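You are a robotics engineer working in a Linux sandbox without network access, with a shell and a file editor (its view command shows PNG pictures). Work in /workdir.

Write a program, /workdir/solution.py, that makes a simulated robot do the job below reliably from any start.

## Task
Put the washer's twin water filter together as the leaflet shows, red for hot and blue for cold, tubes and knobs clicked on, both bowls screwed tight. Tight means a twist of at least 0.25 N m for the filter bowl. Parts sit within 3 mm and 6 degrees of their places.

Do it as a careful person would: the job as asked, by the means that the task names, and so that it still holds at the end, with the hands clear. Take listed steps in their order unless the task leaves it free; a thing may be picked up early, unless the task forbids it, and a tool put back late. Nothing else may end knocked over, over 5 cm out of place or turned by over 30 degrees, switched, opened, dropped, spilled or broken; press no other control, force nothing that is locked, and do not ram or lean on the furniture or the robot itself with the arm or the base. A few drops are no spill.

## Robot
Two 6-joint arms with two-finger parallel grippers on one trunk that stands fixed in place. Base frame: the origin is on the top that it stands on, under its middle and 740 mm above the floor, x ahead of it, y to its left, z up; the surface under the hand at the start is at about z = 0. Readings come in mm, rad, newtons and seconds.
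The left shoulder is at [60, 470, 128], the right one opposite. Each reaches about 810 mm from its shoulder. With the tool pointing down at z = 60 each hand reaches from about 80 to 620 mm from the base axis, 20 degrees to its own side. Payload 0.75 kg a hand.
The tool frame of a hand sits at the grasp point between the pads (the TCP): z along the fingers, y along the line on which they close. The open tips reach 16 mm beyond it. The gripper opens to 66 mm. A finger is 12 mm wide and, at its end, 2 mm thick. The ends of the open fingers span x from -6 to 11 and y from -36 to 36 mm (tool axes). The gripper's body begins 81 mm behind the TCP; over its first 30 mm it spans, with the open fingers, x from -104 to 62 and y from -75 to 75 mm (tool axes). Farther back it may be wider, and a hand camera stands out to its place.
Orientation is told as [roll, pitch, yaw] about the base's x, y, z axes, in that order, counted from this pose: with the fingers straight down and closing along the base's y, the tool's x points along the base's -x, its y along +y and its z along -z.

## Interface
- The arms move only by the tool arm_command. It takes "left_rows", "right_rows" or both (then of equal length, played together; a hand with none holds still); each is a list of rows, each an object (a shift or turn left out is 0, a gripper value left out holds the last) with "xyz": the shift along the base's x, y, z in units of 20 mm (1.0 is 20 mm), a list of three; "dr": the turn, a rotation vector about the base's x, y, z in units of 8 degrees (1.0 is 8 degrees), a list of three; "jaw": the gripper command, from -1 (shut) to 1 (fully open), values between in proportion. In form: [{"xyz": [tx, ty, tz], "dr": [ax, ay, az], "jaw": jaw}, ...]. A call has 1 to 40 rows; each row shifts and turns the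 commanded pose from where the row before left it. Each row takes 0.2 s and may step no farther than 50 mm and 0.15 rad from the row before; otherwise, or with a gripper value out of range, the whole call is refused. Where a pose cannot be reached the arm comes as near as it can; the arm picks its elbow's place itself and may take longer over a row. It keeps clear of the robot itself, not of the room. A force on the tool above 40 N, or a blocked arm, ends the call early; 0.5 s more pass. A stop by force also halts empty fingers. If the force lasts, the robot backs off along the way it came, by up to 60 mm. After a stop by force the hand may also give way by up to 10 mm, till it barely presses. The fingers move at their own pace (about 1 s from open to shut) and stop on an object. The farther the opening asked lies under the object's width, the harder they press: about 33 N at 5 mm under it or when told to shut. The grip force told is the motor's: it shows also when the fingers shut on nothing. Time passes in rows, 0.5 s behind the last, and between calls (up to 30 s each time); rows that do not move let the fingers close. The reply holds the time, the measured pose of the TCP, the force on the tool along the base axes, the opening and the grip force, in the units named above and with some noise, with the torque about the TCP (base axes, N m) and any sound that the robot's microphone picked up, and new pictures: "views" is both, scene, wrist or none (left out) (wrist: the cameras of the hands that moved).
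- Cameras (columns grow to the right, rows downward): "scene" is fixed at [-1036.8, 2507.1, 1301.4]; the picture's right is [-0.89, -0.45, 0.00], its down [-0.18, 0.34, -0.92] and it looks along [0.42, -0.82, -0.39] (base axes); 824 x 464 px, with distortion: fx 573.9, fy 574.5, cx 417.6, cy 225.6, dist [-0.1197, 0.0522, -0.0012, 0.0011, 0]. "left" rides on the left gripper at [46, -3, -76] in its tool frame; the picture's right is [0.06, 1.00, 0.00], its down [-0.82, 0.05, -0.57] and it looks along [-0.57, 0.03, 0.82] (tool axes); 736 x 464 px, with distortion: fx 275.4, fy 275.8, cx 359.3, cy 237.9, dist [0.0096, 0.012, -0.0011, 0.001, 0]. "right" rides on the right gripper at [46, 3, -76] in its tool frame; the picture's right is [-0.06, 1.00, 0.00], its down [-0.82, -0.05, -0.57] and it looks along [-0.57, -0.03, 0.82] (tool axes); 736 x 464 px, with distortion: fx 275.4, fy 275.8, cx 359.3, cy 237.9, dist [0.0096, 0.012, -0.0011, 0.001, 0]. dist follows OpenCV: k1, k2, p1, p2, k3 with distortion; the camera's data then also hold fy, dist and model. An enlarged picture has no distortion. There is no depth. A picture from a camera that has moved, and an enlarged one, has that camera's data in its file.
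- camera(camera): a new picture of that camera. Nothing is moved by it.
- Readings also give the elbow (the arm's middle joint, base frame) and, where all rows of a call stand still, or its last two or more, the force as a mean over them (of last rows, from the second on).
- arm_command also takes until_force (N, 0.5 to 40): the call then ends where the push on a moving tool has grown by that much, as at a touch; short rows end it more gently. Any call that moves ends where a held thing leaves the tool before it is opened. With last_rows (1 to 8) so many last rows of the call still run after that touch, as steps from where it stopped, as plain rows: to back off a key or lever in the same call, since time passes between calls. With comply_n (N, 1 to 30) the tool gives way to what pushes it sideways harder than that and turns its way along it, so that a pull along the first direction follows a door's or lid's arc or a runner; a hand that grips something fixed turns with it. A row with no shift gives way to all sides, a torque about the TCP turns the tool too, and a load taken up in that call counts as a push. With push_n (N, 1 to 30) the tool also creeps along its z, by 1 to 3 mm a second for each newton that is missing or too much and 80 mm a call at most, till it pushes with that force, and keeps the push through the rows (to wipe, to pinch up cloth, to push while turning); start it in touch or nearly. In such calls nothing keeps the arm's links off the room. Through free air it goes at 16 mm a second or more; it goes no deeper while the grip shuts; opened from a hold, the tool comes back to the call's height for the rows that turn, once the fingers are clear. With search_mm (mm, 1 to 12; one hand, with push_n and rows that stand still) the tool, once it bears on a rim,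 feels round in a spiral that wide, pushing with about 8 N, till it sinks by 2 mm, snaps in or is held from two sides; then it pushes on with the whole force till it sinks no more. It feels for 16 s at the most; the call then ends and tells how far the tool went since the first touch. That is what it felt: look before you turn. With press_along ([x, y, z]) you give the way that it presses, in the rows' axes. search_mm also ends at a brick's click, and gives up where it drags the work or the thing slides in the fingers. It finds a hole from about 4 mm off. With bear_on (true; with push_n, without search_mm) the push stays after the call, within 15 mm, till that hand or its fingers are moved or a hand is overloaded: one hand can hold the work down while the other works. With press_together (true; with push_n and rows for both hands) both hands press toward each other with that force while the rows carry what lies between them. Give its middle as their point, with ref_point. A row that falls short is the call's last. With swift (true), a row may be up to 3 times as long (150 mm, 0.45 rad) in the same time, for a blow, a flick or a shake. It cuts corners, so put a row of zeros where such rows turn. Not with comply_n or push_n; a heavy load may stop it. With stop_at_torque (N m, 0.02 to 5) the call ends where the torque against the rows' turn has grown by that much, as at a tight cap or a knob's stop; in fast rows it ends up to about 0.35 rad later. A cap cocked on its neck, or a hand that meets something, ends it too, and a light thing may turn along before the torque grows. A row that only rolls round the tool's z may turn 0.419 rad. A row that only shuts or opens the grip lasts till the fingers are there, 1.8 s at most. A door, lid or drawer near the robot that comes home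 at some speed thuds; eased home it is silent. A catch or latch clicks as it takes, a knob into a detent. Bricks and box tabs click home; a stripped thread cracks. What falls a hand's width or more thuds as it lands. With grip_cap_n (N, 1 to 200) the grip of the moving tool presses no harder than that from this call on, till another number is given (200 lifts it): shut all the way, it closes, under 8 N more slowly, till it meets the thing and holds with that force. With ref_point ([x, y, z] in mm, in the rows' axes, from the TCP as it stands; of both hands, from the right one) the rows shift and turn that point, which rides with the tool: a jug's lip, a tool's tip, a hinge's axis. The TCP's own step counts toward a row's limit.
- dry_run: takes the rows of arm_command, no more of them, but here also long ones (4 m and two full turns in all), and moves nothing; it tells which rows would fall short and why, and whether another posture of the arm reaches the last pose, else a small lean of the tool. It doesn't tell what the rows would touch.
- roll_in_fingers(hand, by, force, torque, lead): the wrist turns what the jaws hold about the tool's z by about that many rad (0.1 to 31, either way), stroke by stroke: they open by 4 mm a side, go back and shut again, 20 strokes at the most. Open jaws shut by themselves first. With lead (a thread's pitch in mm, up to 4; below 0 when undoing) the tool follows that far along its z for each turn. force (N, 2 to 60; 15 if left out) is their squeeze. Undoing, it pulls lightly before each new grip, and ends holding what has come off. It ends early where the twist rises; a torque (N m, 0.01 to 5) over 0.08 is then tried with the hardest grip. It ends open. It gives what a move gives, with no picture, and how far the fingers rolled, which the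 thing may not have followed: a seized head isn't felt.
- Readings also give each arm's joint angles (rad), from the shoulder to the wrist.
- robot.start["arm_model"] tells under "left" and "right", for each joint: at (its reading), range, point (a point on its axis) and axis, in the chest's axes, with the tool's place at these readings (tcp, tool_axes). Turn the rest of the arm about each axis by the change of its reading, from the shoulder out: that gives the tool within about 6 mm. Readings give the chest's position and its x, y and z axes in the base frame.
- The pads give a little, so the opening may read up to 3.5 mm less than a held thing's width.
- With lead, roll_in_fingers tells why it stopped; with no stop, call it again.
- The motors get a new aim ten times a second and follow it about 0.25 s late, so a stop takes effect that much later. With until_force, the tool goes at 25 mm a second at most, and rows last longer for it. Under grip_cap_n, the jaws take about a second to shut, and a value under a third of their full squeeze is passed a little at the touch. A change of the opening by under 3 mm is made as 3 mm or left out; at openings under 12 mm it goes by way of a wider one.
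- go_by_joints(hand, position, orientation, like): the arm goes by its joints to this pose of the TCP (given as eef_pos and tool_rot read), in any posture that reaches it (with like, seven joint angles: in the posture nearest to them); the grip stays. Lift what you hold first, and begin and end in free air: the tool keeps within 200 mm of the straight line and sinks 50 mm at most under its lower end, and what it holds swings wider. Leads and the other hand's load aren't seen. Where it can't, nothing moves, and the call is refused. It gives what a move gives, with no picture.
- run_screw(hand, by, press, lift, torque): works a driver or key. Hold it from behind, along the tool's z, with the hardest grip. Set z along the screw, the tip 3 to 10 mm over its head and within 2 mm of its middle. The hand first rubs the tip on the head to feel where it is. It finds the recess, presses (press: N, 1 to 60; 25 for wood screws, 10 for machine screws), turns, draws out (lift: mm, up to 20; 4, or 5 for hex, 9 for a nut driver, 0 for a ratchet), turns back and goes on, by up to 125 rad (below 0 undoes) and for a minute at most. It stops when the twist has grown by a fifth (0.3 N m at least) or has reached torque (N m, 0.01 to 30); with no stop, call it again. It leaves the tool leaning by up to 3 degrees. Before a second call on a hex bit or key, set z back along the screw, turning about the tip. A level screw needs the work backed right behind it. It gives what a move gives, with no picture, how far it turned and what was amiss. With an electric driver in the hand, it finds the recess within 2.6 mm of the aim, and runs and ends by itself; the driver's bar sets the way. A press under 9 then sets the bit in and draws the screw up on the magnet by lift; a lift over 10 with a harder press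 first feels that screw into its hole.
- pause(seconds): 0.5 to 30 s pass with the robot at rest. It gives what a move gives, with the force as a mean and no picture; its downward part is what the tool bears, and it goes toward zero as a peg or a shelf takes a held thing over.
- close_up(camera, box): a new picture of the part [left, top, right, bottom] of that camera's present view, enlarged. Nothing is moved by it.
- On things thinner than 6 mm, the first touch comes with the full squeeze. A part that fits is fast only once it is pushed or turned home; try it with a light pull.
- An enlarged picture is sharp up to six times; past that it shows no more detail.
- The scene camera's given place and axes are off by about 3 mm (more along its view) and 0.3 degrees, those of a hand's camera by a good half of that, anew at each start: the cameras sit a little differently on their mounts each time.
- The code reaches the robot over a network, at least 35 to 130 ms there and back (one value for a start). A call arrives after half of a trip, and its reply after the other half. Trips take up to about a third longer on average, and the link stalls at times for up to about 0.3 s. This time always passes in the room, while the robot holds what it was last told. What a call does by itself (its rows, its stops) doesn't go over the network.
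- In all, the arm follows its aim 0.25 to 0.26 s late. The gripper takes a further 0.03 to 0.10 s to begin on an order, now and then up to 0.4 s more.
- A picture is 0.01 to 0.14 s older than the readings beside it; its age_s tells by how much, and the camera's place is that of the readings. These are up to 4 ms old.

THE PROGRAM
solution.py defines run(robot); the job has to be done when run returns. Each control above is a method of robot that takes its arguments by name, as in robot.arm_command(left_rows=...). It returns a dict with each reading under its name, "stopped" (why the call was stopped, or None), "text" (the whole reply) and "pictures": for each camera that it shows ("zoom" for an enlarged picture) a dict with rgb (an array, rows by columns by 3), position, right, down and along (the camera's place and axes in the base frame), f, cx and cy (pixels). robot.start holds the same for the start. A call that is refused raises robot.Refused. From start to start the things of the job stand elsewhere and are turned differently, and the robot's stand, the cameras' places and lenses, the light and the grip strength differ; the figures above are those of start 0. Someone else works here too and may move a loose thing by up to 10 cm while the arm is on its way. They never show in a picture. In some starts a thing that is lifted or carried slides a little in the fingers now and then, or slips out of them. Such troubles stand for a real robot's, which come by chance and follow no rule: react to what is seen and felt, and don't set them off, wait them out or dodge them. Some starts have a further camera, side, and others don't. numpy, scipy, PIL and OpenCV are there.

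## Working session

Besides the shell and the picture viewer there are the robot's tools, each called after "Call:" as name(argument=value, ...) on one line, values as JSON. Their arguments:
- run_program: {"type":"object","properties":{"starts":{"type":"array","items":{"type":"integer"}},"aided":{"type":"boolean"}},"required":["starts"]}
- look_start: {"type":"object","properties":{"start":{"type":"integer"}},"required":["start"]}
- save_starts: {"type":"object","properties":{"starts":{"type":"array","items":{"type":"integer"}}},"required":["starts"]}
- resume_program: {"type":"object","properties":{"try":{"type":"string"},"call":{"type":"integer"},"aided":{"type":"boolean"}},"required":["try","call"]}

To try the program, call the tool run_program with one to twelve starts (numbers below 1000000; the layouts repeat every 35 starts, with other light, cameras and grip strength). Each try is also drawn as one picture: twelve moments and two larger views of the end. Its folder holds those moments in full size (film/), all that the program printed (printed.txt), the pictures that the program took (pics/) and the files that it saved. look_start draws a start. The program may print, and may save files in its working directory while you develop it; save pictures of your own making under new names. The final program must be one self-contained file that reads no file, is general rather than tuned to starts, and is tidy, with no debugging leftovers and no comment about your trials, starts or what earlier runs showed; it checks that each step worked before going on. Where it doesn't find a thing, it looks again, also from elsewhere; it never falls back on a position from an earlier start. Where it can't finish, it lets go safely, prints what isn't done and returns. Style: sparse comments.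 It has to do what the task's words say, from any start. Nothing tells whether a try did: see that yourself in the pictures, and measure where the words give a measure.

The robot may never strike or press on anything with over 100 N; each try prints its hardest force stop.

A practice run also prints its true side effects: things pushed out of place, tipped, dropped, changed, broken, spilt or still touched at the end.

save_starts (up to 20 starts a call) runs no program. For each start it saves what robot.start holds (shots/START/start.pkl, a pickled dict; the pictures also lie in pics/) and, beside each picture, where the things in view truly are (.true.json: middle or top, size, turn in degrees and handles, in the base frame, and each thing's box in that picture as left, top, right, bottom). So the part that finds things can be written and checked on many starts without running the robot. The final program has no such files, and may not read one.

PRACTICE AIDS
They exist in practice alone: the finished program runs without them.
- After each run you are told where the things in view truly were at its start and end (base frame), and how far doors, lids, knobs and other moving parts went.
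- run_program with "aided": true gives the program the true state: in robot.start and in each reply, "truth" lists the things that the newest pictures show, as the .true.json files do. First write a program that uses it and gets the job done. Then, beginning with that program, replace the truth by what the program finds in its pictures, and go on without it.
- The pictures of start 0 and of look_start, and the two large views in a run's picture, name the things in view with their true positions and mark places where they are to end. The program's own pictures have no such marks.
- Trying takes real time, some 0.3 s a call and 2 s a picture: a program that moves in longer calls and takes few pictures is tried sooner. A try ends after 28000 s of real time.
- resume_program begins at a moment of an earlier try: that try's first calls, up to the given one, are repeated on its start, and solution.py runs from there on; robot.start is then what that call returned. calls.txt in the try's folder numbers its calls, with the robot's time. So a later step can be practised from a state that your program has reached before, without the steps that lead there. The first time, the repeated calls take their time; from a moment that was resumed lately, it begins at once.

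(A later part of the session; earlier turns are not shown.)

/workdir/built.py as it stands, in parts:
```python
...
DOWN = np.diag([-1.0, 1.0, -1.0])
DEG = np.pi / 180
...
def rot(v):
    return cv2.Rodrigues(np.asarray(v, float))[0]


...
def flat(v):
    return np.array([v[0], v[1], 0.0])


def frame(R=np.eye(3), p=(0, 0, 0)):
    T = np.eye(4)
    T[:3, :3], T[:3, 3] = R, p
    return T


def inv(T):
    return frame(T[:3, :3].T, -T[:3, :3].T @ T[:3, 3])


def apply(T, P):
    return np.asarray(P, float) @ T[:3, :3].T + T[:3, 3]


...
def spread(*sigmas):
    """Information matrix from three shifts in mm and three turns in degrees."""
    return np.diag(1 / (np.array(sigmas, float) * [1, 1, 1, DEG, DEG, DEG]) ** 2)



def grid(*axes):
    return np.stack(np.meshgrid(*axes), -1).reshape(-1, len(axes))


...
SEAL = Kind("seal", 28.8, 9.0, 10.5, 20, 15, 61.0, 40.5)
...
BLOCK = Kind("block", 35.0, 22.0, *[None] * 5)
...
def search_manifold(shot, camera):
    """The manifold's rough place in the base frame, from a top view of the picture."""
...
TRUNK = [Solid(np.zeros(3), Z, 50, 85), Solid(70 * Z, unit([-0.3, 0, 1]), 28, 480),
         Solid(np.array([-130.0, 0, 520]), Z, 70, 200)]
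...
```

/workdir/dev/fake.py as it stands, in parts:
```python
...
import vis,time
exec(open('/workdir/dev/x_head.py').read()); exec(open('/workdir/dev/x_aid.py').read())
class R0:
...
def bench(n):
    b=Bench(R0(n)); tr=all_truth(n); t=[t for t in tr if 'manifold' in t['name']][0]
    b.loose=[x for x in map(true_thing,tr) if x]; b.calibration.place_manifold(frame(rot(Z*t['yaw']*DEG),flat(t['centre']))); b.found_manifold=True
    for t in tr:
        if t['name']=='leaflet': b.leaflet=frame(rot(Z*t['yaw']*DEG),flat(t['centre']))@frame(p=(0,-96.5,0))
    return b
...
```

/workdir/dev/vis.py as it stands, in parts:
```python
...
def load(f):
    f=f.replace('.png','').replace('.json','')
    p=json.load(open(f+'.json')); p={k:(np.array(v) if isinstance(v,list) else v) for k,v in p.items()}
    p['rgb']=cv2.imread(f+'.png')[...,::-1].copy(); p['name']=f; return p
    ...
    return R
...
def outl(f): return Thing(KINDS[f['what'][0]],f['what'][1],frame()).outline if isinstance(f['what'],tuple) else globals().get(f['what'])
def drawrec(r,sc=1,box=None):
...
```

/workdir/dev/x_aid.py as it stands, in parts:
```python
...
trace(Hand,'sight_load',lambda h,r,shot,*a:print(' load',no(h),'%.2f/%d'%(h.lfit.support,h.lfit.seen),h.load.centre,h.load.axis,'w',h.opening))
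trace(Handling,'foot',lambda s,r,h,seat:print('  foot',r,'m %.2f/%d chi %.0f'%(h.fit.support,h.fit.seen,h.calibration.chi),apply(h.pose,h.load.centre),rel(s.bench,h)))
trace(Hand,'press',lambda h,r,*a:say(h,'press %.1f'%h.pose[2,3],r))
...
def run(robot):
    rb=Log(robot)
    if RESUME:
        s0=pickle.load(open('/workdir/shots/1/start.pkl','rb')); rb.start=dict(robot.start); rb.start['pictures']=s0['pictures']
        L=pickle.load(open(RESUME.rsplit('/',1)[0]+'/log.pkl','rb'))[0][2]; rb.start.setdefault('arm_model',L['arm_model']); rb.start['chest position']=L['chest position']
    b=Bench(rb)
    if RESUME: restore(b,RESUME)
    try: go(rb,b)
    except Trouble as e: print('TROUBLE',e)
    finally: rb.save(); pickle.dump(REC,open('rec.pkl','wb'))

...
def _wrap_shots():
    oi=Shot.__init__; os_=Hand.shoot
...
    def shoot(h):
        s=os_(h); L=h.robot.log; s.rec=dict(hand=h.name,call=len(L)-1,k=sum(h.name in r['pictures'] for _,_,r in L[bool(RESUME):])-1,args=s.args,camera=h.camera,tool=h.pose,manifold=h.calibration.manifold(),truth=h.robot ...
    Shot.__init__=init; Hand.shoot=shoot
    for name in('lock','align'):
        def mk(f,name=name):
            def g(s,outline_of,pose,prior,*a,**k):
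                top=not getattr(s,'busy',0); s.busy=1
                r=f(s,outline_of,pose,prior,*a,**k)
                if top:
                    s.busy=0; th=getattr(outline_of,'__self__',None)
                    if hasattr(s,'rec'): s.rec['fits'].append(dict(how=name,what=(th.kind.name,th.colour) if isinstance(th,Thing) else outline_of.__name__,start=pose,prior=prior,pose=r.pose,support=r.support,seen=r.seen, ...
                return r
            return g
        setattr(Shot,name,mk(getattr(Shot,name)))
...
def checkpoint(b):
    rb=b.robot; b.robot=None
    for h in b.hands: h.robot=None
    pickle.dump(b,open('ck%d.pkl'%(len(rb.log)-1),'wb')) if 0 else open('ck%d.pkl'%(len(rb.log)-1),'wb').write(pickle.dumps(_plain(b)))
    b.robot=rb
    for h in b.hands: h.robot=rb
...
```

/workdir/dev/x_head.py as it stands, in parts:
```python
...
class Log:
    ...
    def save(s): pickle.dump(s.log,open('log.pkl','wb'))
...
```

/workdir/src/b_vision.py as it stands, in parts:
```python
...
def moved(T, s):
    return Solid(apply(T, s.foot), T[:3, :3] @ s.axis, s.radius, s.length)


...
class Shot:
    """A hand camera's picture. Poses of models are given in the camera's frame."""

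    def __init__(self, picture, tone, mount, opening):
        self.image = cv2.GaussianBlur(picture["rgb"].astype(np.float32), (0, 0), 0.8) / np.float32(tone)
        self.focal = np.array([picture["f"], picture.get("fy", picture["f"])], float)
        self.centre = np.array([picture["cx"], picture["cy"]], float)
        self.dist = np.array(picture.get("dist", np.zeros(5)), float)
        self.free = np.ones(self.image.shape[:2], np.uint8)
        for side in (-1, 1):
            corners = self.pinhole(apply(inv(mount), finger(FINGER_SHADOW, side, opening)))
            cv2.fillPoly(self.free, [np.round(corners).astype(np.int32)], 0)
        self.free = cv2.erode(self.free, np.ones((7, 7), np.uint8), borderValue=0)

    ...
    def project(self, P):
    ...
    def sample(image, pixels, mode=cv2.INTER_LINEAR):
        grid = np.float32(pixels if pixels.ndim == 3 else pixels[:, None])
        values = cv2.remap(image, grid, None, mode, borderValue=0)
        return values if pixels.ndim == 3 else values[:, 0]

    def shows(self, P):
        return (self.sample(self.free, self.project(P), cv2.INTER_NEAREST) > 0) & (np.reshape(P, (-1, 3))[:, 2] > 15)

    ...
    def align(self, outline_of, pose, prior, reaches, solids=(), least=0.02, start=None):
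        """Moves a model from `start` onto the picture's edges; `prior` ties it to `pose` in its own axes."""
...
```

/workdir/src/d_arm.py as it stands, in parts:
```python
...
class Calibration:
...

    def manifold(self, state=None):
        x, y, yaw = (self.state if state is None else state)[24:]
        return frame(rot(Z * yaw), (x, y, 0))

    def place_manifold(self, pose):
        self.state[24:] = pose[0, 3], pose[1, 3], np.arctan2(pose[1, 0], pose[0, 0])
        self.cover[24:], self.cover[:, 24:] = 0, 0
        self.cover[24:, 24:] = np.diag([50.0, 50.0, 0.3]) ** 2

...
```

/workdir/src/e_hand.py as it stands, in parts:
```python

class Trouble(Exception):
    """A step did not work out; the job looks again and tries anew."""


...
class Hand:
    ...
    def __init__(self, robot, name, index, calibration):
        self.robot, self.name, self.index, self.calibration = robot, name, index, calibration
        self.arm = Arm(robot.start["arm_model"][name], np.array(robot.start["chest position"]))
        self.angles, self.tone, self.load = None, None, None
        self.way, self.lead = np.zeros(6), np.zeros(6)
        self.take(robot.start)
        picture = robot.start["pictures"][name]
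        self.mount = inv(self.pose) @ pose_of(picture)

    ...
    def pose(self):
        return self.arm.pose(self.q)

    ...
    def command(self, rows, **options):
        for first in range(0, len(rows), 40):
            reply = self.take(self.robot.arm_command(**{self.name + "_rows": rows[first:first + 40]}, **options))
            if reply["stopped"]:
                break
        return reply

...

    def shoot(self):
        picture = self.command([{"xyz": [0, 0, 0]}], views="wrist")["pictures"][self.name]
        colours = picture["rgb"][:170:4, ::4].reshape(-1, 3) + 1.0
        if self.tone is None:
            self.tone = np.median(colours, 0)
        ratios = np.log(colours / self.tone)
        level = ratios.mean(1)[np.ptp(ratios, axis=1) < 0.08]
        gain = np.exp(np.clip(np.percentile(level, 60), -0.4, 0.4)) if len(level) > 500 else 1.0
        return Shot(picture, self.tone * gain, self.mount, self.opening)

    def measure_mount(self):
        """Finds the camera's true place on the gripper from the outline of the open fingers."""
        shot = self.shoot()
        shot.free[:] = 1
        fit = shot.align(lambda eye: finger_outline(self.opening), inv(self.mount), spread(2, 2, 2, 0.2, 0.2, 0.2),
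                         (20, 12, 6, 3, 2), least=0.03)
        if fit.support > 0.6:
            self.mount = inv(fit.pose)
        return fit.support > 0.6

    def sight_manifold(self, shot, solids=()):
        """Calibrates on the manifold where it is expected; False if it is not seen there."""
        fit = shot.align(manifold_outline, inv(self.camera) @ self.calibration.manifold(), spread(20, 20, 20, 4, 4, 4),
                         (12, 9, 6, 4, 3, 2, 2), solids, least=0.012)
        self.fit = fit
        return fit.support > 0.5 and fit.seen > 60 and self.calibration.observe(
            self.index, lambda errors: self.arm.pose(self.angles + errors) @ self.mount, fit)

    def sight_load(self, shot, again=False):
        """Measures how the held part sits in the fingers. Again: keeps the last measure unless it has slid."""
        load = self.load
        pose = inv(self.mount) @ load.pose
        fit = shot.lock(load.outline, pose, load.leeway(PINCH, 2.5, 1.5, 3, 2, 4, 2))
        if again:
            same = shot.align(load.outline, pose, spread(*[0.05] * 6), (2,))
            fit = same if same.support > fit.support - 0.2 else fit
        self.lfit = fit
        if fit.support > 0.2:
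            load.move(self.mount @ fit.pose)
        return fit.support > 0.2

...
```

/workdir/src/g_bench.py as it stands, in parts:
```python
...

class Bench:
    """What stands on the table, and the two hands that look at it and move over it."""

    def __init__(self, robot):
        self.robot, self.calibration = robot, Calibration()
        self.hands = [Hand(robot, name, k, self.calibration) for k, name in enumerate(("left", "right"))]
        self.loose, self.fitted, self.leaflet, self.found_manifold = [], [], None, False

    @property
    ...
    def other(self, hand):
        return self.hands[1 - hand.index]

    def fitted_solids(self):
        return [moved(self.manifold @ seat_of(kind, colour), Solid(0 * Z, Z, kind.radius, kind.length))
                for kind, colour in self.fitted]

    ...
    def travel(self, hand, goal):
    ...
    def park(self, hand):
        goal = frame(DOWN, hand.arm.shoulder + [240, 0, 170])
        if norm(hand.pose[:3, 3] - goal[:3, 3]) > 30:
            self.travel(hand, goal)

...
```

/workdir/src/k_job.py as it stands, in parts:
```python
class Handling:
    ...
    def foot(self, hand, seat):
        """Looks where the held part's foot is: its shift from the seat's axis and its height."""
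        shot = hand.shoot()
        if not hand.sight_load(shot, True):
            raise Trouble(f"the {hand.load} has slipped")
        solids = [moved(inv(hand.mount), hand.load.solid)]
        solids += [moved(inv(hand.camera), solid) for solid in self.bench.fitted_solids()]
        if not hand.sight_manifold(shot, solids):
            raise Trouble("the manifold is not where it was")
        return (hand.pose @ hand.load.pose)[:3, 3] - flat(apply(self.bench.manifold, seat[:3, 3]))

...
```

```bash
cd /workdir; python3 - <<'E'
p='/workdir/src/e_hand.py'; s=open(p).read()
a=s.index('    def shoot(self)'); b=s.index('    def measure_mount')
s=s[:a]+'''    def shoot(self):
        """A picture, scaled so that the bare table is (1, 1, 1)."""
        picture = self.command([{"xyz": [0, 0, 0]}], views="wrist")["pictures"][self.name]
        shot = Shot(picture, self.mount, self.opening)
        table = apply(inv(self.camera), TABLE)
        table = table[shot.shows(table)]
        if len(table) > 100:
            colours = shot.sample(shot.image, shot.project(table)) + 1
            self.tone = np.median(colours, 0) if self.tone is None else self.tone
            ratios = np.log(colours / self.tone)
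            bare = np.ptp(ratios, axis=1) < 0.08
            if bare.sum() > 50:
                self.gain = np.exp(np.clip(np.percentile(ratios[bare].mean(1), 60), -0.4, 0.4))
        shot.image /= np.float32(self.tone * self.gain)
        return shot

'''+s[b:]
a=s.index('    def sight_manifold'); b=s.index('    def sight_load')
s=s[:a]+s[b:]
s=s.replace("self.angles, self.tone, self.load = None, None, None","self.angles, self.load, self.tone, self.gain = None, None, None, 1.0")
s=s.replace('class Trouble','TABLE = grid(np.arange(0.0, 560, 8), np.arange(-560.0, 561, 8), [0.0])\n\n\nclass Trouble',1)
open(p,'w').write(s)
p='/workdir/src/b_vision.py'; s=open(p).read()
s=s.replace("def __init__(self, picture, tone, mount, opening):","def __init__(self, picture, mount, opening):").replace(", (0, 0), 0.8) / np.float32(tone)",", (0, 0), 0.8)")
open(p,'w').write(s)
p='/workdir/src/d_arm.py'; s=open(p).read()
s=s.replace('''    def manifold(self, state''','''    def lasting(self, index):
        return self.state[12 * index:12 * index + 6]

    def manifold(self, state''')
open(p,'w').write(s)
p='/workdir/src/g_bench.py'; s=open(p).read()
s+='''
    def hiding(self, hand, without=None):
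        """What may stand in the way of a hand's view, in its camera's frame."""
        solids = self.fitted_solids() + [thing.solid for thing in self.loose
                                         if thing is not without and thing.kind not in (BLOCK, SEAL)]
        solids += [] if hand.load is None else [moved(hand.pose, hand.load.solid)]
        return [moved(inv(hand.camera), solid) for solid in solids + TRUNK]

    def sight_manifold(self, hand, shot, search=True):
        """Calibrates on the manifold. Where it is not as expected, it is sought in the whole picture."""
        def fit_at(pose):
            self.mfit = shot.align(manifold_outline, inv(hand.camera) @ pose, spread(20, 20, 20, 4, 4, 4),
                              (12, 9, 6, 4, 3, 2, 2), self.hiding(hand), least=0.012)
            return self.mfit

        def observe(fit):
            return self.calibration.observe(hand.index, lambda errors: hand.arm.pose(hand.angles + errors) @ hand.mount, fit)

        if self.found_manifold:
            fit = fit_at(self.manifold)
            if fit.seen < 100 or (fit.support > 0.6 and observe(fit)):
                return fit.seen >= 100
        if not search:
            return False
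        fit = fit_at(search_manifold(shot, hand.camera)[1])
        if fit.support < 0.65 or fit.seen < 150:
            return False
        if not (self.found_manifold and observe(fit)):
            self.calibration.place_manifold(hand.camera @ fit.pose)
            self.found_manifold = True
            return observe(fit)
        return True

    def lookouts(self, hand, views):
        side = np.sign(hand.arm.shoulder[1])
        for heading, reach, lean, roll in views:
            T = frame(rot(-Y * lean * DEG) @ rot(Z * side * roll * DEG) @ DOWN, (reach, 0, 300))
            yield frame(rot(Z * side * heading * DEG), flat(hand.arm.shoulder)) @ T

    def survey(self, views):
        taken = []
        for hand in self.hands:
            self.park(self.other(hand))
            for T in self.lookouts(hand, views):
                self.travel(hand, T)
                shot = hand.shoot()
                self.sight_manifold(hand, shot)
                taken.append((hand, hand.angles, shot))
        return taken
'''
s=s.replace("class Bench:","""# Places to look from, high over the table: heading from the shoulder, reach, the tool's lean and roll.
VIEWS = [(-45, 240, 0, -45), (-60, 240, 0, 0), (-75, 400, 0, -45), (-60, 240, 0, 45), (-30, 240, 0, 45),
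         (-15, 240, 0, -45), (15, 320, 15, -90)]


class Bench:""")
open(p,'w').write(s)
p='/workdir/src/k_job.py'; s=open(p).read()
a=s.index("        solids = [moved(inv(hand.mount)"); b=s.index('            raise Trouble("the manifold is not')
s=s[:a]+"        if not self.bench.sight_manifold(hand, shot):\n"+s[b:]
open(p,'w').write(s)
p='/workdir/dev/x_aid.py'; s=open(p).read()
s=s.replace("    def init(s,picture,tone,mount,opening): oi(s,picture,tone,mount,opening); s.args=(tone,mount,opening)\n","").replace("args=s.args","args=(h.tone*h.gain,h.mount,h.opening),angles=h.angles").replace("Shot.__init__=init; ","").replace("h.fit.support,h.fit.seen","s.bench.mfit.support,s.bench.mfit.seen")
s=s.replace("finally: rb.save();","finally: checkpoint(b); rb.save();")
open(p,'w').write(s)
p='/workdir/dev/vis.py'; s=open(p).read()
s=s.replace("def reshot(r): return Shot(load(r['file']),*r['args'])","def reshot(r):\n    s=Shot(load(r['file']),*r['args'][1:]); s.image/=np.float32(r['args'][0]); return s")
open(p,'w').write(s)
E
cat > dev/e11.py <<'E'
def go(rb,b):
    o=[]
    for h in b.hands:
        b.park(h); b.travel(h,next(b.lookouts(h,VIEWS))); o.append(h.measure_mount()); b.park(h)
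    f=b.sight_manifold
    def g(h,s):
        r=f(h,s); o.append('%d%s'%(r,'/%.0f'%b.calibration.chi if r else '')); return r
    b.sight_manifold=g
    taken=b.survey(VIEWS); print(*o)
    for h,a,s in taken: s.rec['final']=h.arm.pose(a+b.calibration.lasting(h.index))@h.mount; s.rec['M']=b.manifold
    print(b.manifold[:2,3])
E
./mk.sh e11
```

```text
1312 solution.py
```

Call:
run_program(starts=[38,45,48,53,55,57,59,62,64,68], aided=true)

```text
start 38: the program ran to its end; ended at 67 s after 37 calls; force stops 0; side effects: none; picture: runs/022_start38/film.png
truly, at the start (base frame, mm): filter manifold middle [266.0, -40.0, 31.0], turned 91.0 degrees; bowl seal middle [174.0, 267.0, 5.0], turned -28.0 degrees; red cartridge middle [249.0, -407.0, 34.0], turned 164.0 degrees; bowl seal middle [334.0, -265.0, 5.0], turned -13.0 degrees; blue cartridge middle [365.0, 398.0, 34.0], turned 7.0 degrees; strainer tube middle [445.0, 405.0, 42.0], turned -83.0 degrees; filter bowl middle [394.0, 141.0, 28.0], turned -165.0 degrees; red valve knob middle [194.0, 359.0, 11.0], turned -113.0 degrees; strainer tube middle [248.0, -265.0, 42.0], turned -111.0 degrees; filter bowl middle [410.0, 13.0, 28.0], turned -127.0 degrees; blue valve knob middle [577.0, -243.0, 11.0], turned -82.0 degrees; holder block middle [248.0, -265.0, 11.0], turned -111.0 degrees; leaflet middle [615.0, 112.0, 133.0], turned -85.0 degrees; holder block middle [445.0, 405.0, 11.0], turned -83.0 degrees
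truly, at the end (base frame, mm): filter manifold middle [266.0, -40.0, 31.0], turned 91.0 degrees; bowl seal middle [174.0, 267.0, 5.0], turned -28.0 degrees; red cartridge middle [249.0, -407.0, 34.0], turned 164.0 degrees; bowl seal middle [334.0, -265.0, 5.0], turned -13.0 degrees; blue cartridge middle [365.0, 398.0, 34.0], turned 7.0 degrees; strainer tube middle [445.0, 405.0, 42.0], turned -83.0 degrees; filter bowl middle [394.0, 141.0, 28.0], turned -165.0 degrees; red valve knob middle [194.0, 359.0, 11.0], turned -113.0 degrees; strainer tube middle [248.0, -265.0, 42.0], turned -111.0 degrees; filter bowl middle [410.0, 13.0, 28.0], turned -127.0 degrees; blue valve knob middle [577.0, -243.0, 11.0], turned -82.0 degrees; holder block middle [445.0, 405.0, 11.0], turned -83.0 degrees; holder block middle [248.0, -265.0, 11.0], turned -111.0 degrees
True True 1/2 1/1 1/5 1/6 0 1/1 1/6 1/2 1/2 1/3 1/5 1/2 1/10 1/11
[259.19 -40.76]

start 45: the program ran to its end; ended at 65 s after 37 calls; force stops 0; side effects: none; picture: runs/022_start45/film.png
truly, at the start (base frame, mm): filter manifold middle [245.0, -29.0, 31.0], turned -53.0 degrees; bowl seal middle [206.0, 280.0, 5.0], turned -174.0 degrees; red cartridge middle [324.0, -247.0, 34.0], turned 100.0 degrees; bowl seal middle [256.0, -410.0, 5.0], turned 14.0 degrees; blue cartridge middle [312.0, 226.0, 34.0], turned 179.0 degrees; strainer tube middle [382.0, 357.0, 42.0], turned -70.0 degrees; filter bowl middle [380.0, 180.0, 46.0], turned -90.0 degrees; red valve knob middle [450.0, 243.0, 11.0], turned 19.0 degrees; strainer tube middle [293.0, -331.0, 42.0], turned -82.0 degrees; filter bowl middle [467.0, -316.0, 28.0], turned 104.0 degrees; blue valve knob middle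 [90.0, -262.0, 11.0], turned 26.0 degrees; holder block middle [293.0, -331.0, 11.0], turned -82.0 degrees; leaflet middle [598.0, -2.0, 133.0], turned -93.0 degrees; holder block middle [382.0, 357.0, 11.0], turned -70.0 degrees
truly, at the end (base frame, mm): filter manifold middle [245.0, -29.0, 31.0], turned -53.0 degrees; bowl seal middle [206.0, 280.0, 5.0], turned -174.0 degrees; red cartridge middle [324.0, -247.0, 34.0], turned 100.0 degrees; bowl seal middle [256.0, -410.0, 5.0], turned 14.0 degrees; blue cartridge middle [312.0, 226.0, 34.0], turned 179.0 degrees; strainer tube middle [382.0, 357.0, 42.0], turned -70.0 degrees; filter bowl middle [380.0, 180.0, 46.0], turned -90.0 degrees; red valve knob middle [450.0, 243.0, 11.0], turned 19.0 degrees; strainer tube middle [293.0, -331.0, 42.0], turned -82.0 degrees; filter bowl middle [467.0, -316.0, 28.0], turned 104.0 degrees; blue valve knob middle [90.0, -262.0, 11.0], turned 26.0 degrees; holder block middle [382.0, 357.0, 11.0], turned -70.0 degrees; holder block middle [293.0, -331.0, 11.0], turned -82.0 degrees
True True 1/6 1/1 1/7 1/3 0 1/12 1/15 1/3 1/1 1/2 1/1 1/2 1/1 0
[243.4  -29.53]

start 48: the program ran to its end; ended at 67 s after 37 calls; force stops 0; side effects: none; picture: runs/022_start48/film.png
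truly, at the start (base frame, mm): filter manifold middle [255.0, -20.0, 31.0], turned -90.0 degrees; bowl seal middle [95.0, 56.0, 5.0], turned -178.0 degrees; red cartridge middle [364.0, -59.0, 34.0], turned 83.0 degrees; bowl seal middle [290.0, -287.0, 5.0], turned 7.0 degrees; blue cartridge middle [248.0, 266.0, 34.0], turned -42.0 degrees; strainer tube middle [364.0, 344.0, 42.0], turned -98.0 degrees; filter bowl middle [24.0, 167.0, 28.0], turned 32.0 degrees; red valve knob middle [133.0, 196.0, 11.0], turned 77.0 degrees; strainer tube middle [215.0, -386.0, 42.0], turned -108.0 degrees; filter bowl middle [376.0, 99.0, 28.0], turned -156.0 degrees; blue valve knob middle [439.0, -304.0, 11.0], turned 149.0 degrees; leaflet middle [545.0, 86.0, 133.0], turned -91.0 degrees; holder block middle [215.0, -386.0, 11.0], turned -108.0 degrees; holder block middle [364.0, 344.0, 11.0], turned -98.0 degrees
truly, at the end (base frame, mm): filter manifold middle [255.0, -20.0, 31.0], turned -90.0 degrees; bowl seal middle [95.0, 56.0, 5.0], turned -178.0 degrees; red cartridge middle [364.0, -59.0, 34.0], turned 83.0 degrees; bowl seal middle [290.0, -287.0, 5.0], turned 7.0 degrees; blue cartridge middle [248.0, 266.0, 34.0], turned -42.0 degrees; strainer tube middle [364.0, 344.0, 42.0], turned -98.0 degrees; filter bowl middle [24.0, 167.0, 28.0], turned 32.0 degrees; red valve knob middle [133.0, 196.0, 11.0], turned 77.0 degrees; strainer tube middle [215.0, -386.0, 42.0], turned -108.0 degrees; filter bowl middle [376.0, 99.0, 28.0], turned -156.0 degrees; blue valve knob middle [439.0, -304.0, 11.0], turned 149.0 degrees; holder block middle [364.0, 344.0, 11.0], turned -98.0 degrees; holder block middle [215.0, -386.0, 11.0], turned -108.0 degrees
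True True 1/3 1/3 1/5 1/6 0 1/4 1/7 1/3 1/2 1/8 1/4 0 1/3 1/2
[249.36 -20.42]

start 53: the program ran to its end; ended at 65 s after 37 calls; force stops 0; side effects: none; picture: runs/022_start53/film.png
truly, at the start (base frame, mm): filter manifold middle [132.0, -62.0, 31.0], turned -94.0 degrees; bowl seal middle [48.0, 267.0, 5.0], turned -75.0 degrees; red cartridge middle [246.0, 18.0, 34.0], turned -48.0 degrees; bowl seal middle [-69.0, -86.0, 5.0], turned 77.0 degrees; blue cartridge middle [141.0, 275.0, 34.0], turned -111.0 degrees; strainer tube middle [231.0, 322.0, 42.0], turned -123.0 degrees; filter bowl middle [251.0, 178.0, 28.0], turned 68.0 degrees; red valve knob middle [72.0, 162.0, 11.0], turned 73.0 degrees; strainer tube middle [307.0, -257.0, 42.0], turned -95.0 degrees; filter bowl middle [272.0, -102.0, 28.0], turned 22.0 degrees; blue valve knob middle [216.0, -428.0, 11.0], turned -141.0 degrees; leaflet middle [478.0, -80.0, 133.0], turned -97.0 degrees; holder block middle [307.0, -257.0, 11.0], turned -95.0 degrees; holder block middle [231.0, 322.0, 11.0], turned -123.0 degrees
truly, at the end (base frame, mm): filter manifold middle [132.0, -62.0, 31.0], turned -94.0 degrees; bowl seal middle [48.0, 267.0, 5.0], turned -75.0 degrees; red cartridge middle [246.0, 18.0, 34.0], turned -48.0 degrees; bowl seal middle [-69.0, -86.0, 5.0], turned 77.0 degrees; blue cartridge middle [141.0, 275.0, 34.0], turned -111.0 degrees; strainer tube middle [231.0, 322.0, 42.0], turned -123.0 degrees; filter bowl middle [251.0, 178.0, 28.0], turned 68.0 degrees; red valve knob middle [72.0, 162.0, 11.0], turned 73.0 degrees; strainer tube middle [307.0, -257.0, 42.0], turned -95.0 degrees; filter bowl middle [272.0, -102.0, 28.0],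 turned 22.0 degrees; blue valve knob middle [216.0, -428.0, 11.0], turned -141.0 degrees; holder block middle [231.0, 322.0, 11.0], turned -123.0 degrees; holder block middle [307.0, -257.0, 11.0], turned -95.0 degrees
True True 1/4 1/13 1/4 1/3 0 0 0 1/4 1/2 1/2 1/4 0 1/2 0
[131.4  -63.39]

start 55: the program ran to its end; ended at 64 s after 37 calls; force stops 0; side effects: none; picture: runs/022_start55/film.png
truly, at the start (base frame, mm): filter manifold middle [204.0, -10.0, 31.0], turned 63.0 degrees; bowl seal middle [229.0, 215.0, 5.0], turned -94.0 degrees; red cartridge middle [286.0, -222.0, 34.0], turned 4.0 degrees; bowl seal middle [409.0, 63.0, 5.0], turned 109.0 degrees; blue cartridge middle [120.0, 225.0, 34.0], turned -114.0 degrees; strainer tube middle [376.0, 413.0, 42.0], turned -80.0 degrees; filter bowl middle [534.0, 269.0, 28.0], turned -157.0 degrees; red valve knob middle [271.0, 362.0, 11.0], turned -104.0 degrees; strainer tube middle [397.0, -195.0, 42.0], turned -121.0 degrees; filter bowl middle [390.0, 215.0, 28.0], turned 77.0 degrees; blue valve knob middle [412.0, -354.0, 11.0], turned 139.0 degrees; holder block middle [397.0, -195.0, 11.0], turned -121.0 degrees; leaflet middle [630.0, -28.0, 133.0], turned -95.0 degrees; holder block middle [376.0, 413.0, 11.0], turned -80.0 degrees
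truly, at the end (base frame, mm): filter manifold middle [204.0, -10.0, 31.0], turned 63.0 degrees; bowl seal middle [229.0, 215.0, 5.0], turned -94.0 degrees; red cartridge middle [286.0, -222.0, 34.0], turned 4.0 degrees; bowl seal middle [409.0, 63.0, 5.0], turned 109.0 degrees; blue cartridge middle [120.0, 225.0, 34.0], turned -114.0 degrees; strainer tube middle [376.0, 413.0, 42.0], turned -80.0 degrees; filter bowl middle [534.0, 269.0, 28.0], turned -157.0 degrees; red valve knob middle [271.0, 362.0, 11.0], turned -104.0 degrees; strainer tube middle [397.0, -195.0, 42.0], turned -121.0 degrees; filter bowl middle [390.0, 215.0, 28.0], turned 77.0 degrees; blue valve knob middle [412.0, -354.0, 11.0], turned 139.0 degrees; holder block middle [376.0, 413.0, 11.0], turned -80.0 degrees
True True 1/5 1/2 1/3 1/2 0 0 0 1/1 1/1 1/3 1/3 0 0 1/8
[200.99 -10.98]

start 57: the program ran to its end; ended at 64 s after 37 calls; force stops 0; side effects: none; picture: runs/022_start57/film.png
truly, at the start (base frame, mm): filter manifold middle [223.0, 165.0, 31.0], turned 3.0 degrees; red cartridge middle [423.0, -440.0, 34.0], turned -20.0 degrees; blue cartridge middle [515.0, 149.0, 34.0], turned 174.0 degrees; strainer tube middle [348.0, 311.0, 42.0], turned -64.0 degrees; filter bowl middle [404.0, -113.0, 28.0], turned -105.0 degrees; red valve knob middle [464.0, 329.0, 11.0], turned 147.0 degrees; strainer tube middle [482.0, -328.0, 42.0], turned -77.0 degrees; filter bowl middle [299.0, -330.0, 28.0], turned 175.0 degrees; blue valve knob middle [239.0, -433.0, 11.0], turned -53.0 degrees; holder block middle [348.0, 311.0, 11.0], turned -64.0 degrees; holder block middle [482.0, -328.0, 11.0], turned -77.0 degrees; leaflet middle [650.0, -109.0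, 133.0], turned -86.0 degrees
truly, at the end (base frame, mm): filter manifold middle [223.0, 165.0, 31.0], turned 3.0 degrees; bowl seal middle [161.0, 351.0, 5.0], turned -176.0 degrees; red cartridge middle [423.0, -440.0, 34.0], turned -20.0 degrees; blue cartridge middle [515.0, 149.0, 34.0], turned 174.0 degrees; strainer tube middle [348.0, 311.0, 42.0], turned -64.0 degrees; filter bowl middle [404.0, -113.0, 28.0], turned -105.0 degrees; red valve knob middle [464.0, 329.0, 11.0], turned 147.0 degrees; strainer tube middle [482.0, -328.0, 42.0], turned -77.0 degrees; filter bowl middle [299.0, -330.0, 28.0], turned 175.0 degrees; blue valve knob middle [239.0, -433.0, 11.0], turned -53.0 degrees; holder block middle [348.0, 311.0, 11.0], turned -64.0 degrees; holder block middle [482.0, -328.0, 11.0], turned -77.0 degrees
True True 1/1 1/2 1/1 1/1 1/6 1/3 1/6 1/2 1/8 1/2 1/2 0 1/4 1/3
[223.42 163.91]

start 59: the program ran to its end; ended at 62 s after 37 calls; force stops 0; side effects: none; picture: runs/022_start59/film.png
truly, at the start (base frame, mm): filter manifold middle [200.0, -90.0, 31.0], turned -91.0 degrees; bowl seal middle [136.0, 299.0, 5.0], turned -20.0 degrees; red cartridge middle [204.0, -339.0, 34.0], turned 65.0 degrees; bowl seal middle [-19.0, -219.0, 5.0], turned -46.0 degrees; blue cartridge middle [323.0, 48.0, 34.0], turned -171.0 degrees; strainer tube middle [349.0, 293.0, 42.0], turned -56.0 degrees; filter bowl middle [356.0, -58.0, 28.0], turned 48.0 degrees; red valve knob middle [261.0, 152.0, 11.0], turned -20.0 degrees; strainer tube middle [377.0, -416.0, 42.0], turned -58.0 degrees; filter bowl middle [335.0, -241.0, 28.0], turned -124.0 degrees; blue valve knob middle [223.0, -462.0, 11.0], turned -74.0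 degrees; holder block middle [349.0, 293.0, 11.0], turned -56.0 degrees; holder block middle [377.0, -416.0, 11.0], turned -58.0 degrees
truly, at the end (base frame, mm): filter manifold middle [200.0, -90.0, 31.0], turned -91.0 degrees; bowl seal middle [136.0, 299.0, 5.0], turned -20.0 degrees; red cartridge middle [204.0, -339.0, 34.0], turned 65.0 degrees; bowl seal middle [-19.0, -219.0, 5.0], turned -46.0 degrees; blue cartridge middle [323.0, 48.0, 34.0], turned -171.0 degrees; strainer tube middle [349.0, 293.0, 42.0], turned -56.0 degrees; filter bowl middle [356.0, -58.0, 28.0], turned 48.0 degrees; red valve knob middle [261.0, 152.0, 11.0], turned -20.0 degrees; strainer tube middle [377.0, -416.0, 42.0], turned -58.0 degrees; filter bowl middle [335.0, -241.0, 28.0], turned -124.0 degrees; blue valve knob middle [223.0, -462.0, 11.0], turned -74.0 degrees; holder block middle [377.0, -416.0, 11.0], turned -58.0 degrees; holder block middle [349.0, 293.0, 11.0], turned -56.0 degrees
True True 1/2 1/4 1/5 1/3 0 0 0 1/7 1/6 1/10 1/3 0 0 0
[205.9  -90.81]

start 62: the program ran to its end; ended at 64 s after 37 calls; force stops 0; side effects: none; picture: runs/022_start62/film.png
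truly, at the start (base frame, mm): filter manifold middle [253.0, -157.0, 31.0], turned 126.0 degrees; bowl seal middle [443.0, 66.0, 5.0], turned 35.0 degrees; red cartridge middle [444.0, -241.0, 34.0], turned -41.0 degrees; bowl seal middle [234.0, -408.0, 5.0], turned 62.0 degrees; blue cartridge middle [460.0, -34.0, 34.0], turned -30.0 degrees; strainer tube middle [383.0, 318.0, 42.0], turned -89.0 degrees; filter bowl middle [200.0, 85.0, 28.0], turned -7.0 degrees; strainer tube middle [352.0, -384.0, 42.0], turned -75.0 degrees; filter bowl middle [491.0, -353.0, 28.0], turned -80.0 degrees; blue valve knob middle [362.0, -482.0, 11.0], turned -161.0 degrees; holder block middle [352.0, -384.0, 11.0], turned -75.0 degrees; holder block middle [383.0, 318.0, 11.0], turned -89.0 degrees
truly, at the end (base frame, mm): filter manifold middle [253.0, -157.0, 31.0], turned 126.0 degrees; bowl seal middle [443.0, 66.0, 5.0], turned 35.0 degrees; red cartridge middle [444.0, -241.0, 34.0], turned -41.0 degrees; bowl seal middle [234.0, -408.0, 5.0], turned 62.0 degrees; blue cartridge middle [460.0, -34.0, 34.0], turned -30.0 degrees; strainer tube middle [383.0, 318.0, 42.0], turned -89.0 degrees; filter bowl middle [200.0, 85.0, 28.0], turned -7.0 degrees; red valve knob middle [281.0, 239.0, 11.0], turned -137.0 degrees; strainer tube middle [352.0, -384.0, 42.0], turned -75.0 degrees; filter bowl middle [491.0, -353.0, 28.0], turned -80.0 degrees; blue valve knob middle [362.0, -482.0, 11.0], turned -161.0 degrees; holder block middle [352.0, -384.0, 11.0], turned -75.0 degrees; holder block middle [383.0, 318.0, 11.0], turned -89.0 degrees
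True True 1/2 1/3 1/10 1/1 0 1/1 1/7 1/1 1/1 1/2 1/2 1/3 1/3 1/4
[ 257.63 -163.01]

start 64: the program ran to its end; ended at 66 s after 37 calls; force stops 0; side effects: none; picture: runs/022_start64/film.png
truly, at the start (base frame, mm): filter manifold middle [316.0, 65.0, 31.0], turned 72.0 degrees; red cartridge middle [344.0, -243.0, 34.0], turned -92.0 degrees; bowl seal middle [276.0, -447.0, 5.0], turned 164.0 degrees; blue cartridge middle [120.0, 209.0, 34.0], turned 56.0 degrees; strainer tube middle [285.0, 359.0, 42.0], turned -70.0 degrees; filter bowl middle [478.0, 346.0, 28.0], turned -123.0 degrees; red valve knob middle [126.0, 55.0, 11.0], turned 168.0 degrees; strainer tube middle [399.0, -387.0, 42.0], turned -60.0 degrees; filter bowl middle [53.0, -259.0, 28.0], turned 178.0 degrees; blue valve knob middle [234.0, -198.0, 11.0], turned -147.0 degrees; leaflet middle [554.0, 41.0, 133.0], turned -85.0 degrees; holder block middle [285.0, 359.0, 11.0], turned -70.0 degrees; holder block middle [399.0, -387.0, 11.0], turned -60.0 degrees
truly, at the end (base frame, mm): filter manifold middle [316.0, 65.0, 31.0], turned 72.0 degrees; red cartridge middle [344.0, -243.0, 34.0], turned -92.0 degrees; bowl seal middle [276.0, -447.0, 5.0], turned 164.0 degrees; blue cartridge middle [120.0, 209.0, 34.0], turned 56.0 degrees; strainer tube middle [285.0, 359.0, 42.0], turned -70.0 degrees; filter bowl middle [478.0, 346.0, 28.0], turned -123.0 degrees; red valve knob middle [126.0, 55.0, 11.0], turned 168.0 degrees; strainer tube middle [399.0, -387.0, 42.0], turned -60.0 degrees; filter bowl middle [53.0, -259.0, 28.0], turned 178.0 degrees; blue valve knob middle [234.0, -198.0, 11.0], turned -147.0 degrees; holder block middle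 [285.0, 359.0, 11.0], turned -70.0 degrees; holder block middle [399.0, -387.0, 11.0], turned -60.0 degrees
True True 1/0 1/1 1/2 1/1 1/1 1/2 1/6 1/0 1/0 1/4 0 1/1 1/2 1/1
[314.7  64. ]

start 68: the program ran to its end; ended at 65 s after 37 calls; force stops 0; side effects: none; picture: runs/022_start68/film.png
truly, at the start (base frame, mm): filter manifold middle [252.0, 66.0, 31.0], turned 106.0 degrees; bowl seal middle [95.0, 278.0, 5.0], turned -170.0 degrees; red cartridge middle [231.0, -177.0, 34.0], turned 64.0 degrees; bowl seal middle [190.0, -311.0, 5.0], turned 89.0 degrees; blue cartridge middle [470.0, 349.0, 34.0], turned 142.0 degrees; strainer tube middle [314.0, 408.0, 42.0], turned -75.0 degrees; filter bowl middle [437.0, 35.0, 28.0], turned 87.0 degrees; red valve knob middle [446.0, 183.0, 11.0], turned -138.0 degrees; strainer tube middle [316.0, -231.0, 42.0], turned -99.0 degrees; filter bowl middle [422.0, -65.0, 28.0], turned -96.0 degrees; holder block middle [316.0, -231.0, 11.0], turned -99.0 degrees; leaflet middle [631.0, 12.0, 133.0], turned -87.0 degrees; holder block middle [314.0, 408.0, 11.0], turned -75.0 degrees
truly, at the end (base frame, mm): filter manifold middle [252.0, 66.0, 31.0], turned 106.0 degrees; bowl seal middle [95.0, 278.0, 5.0], turned -170.0 degrees; red cartridge middle [231.0, -177.0, 34.0], turned 64.0 degrees; bowl seal middle [190.0, -311.0, 5.0], turned 89.0 degrees; blue cartridge middle [470.0, 349.0, 34.0], turned 142.0 degrees; strainer tube middle [314.0, 408.0, 42.0], turned -75.0 degrees; filter bowl middle [437.0, 35.0, 28.0], turned 87.0 degrees; red valve knob middle [446.0, 183.0, 11.0], turned -138.0 degrees; strainer tube middle [316.0, -231.0, 42.0], turned -99.0 degrees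; filter bowl middle [422.0, -65.0, 28.0], turned -96.0 degrees; blue valve knob middle [470.0, -375.0, 11.0], turned 140.0 degrees; holder block middle [314.0, 408.0, 11.0], turned -75.0 degrees; holder block middle [316.0, -231.0, 11.0], turned -99.0 degrees
True True 1/5 1/0 1/1 1/5 1/2 1/6 1/5 1/14 1/2 1/5 1/1 1/2 1/5 1/3
[248.68  71.51]
```

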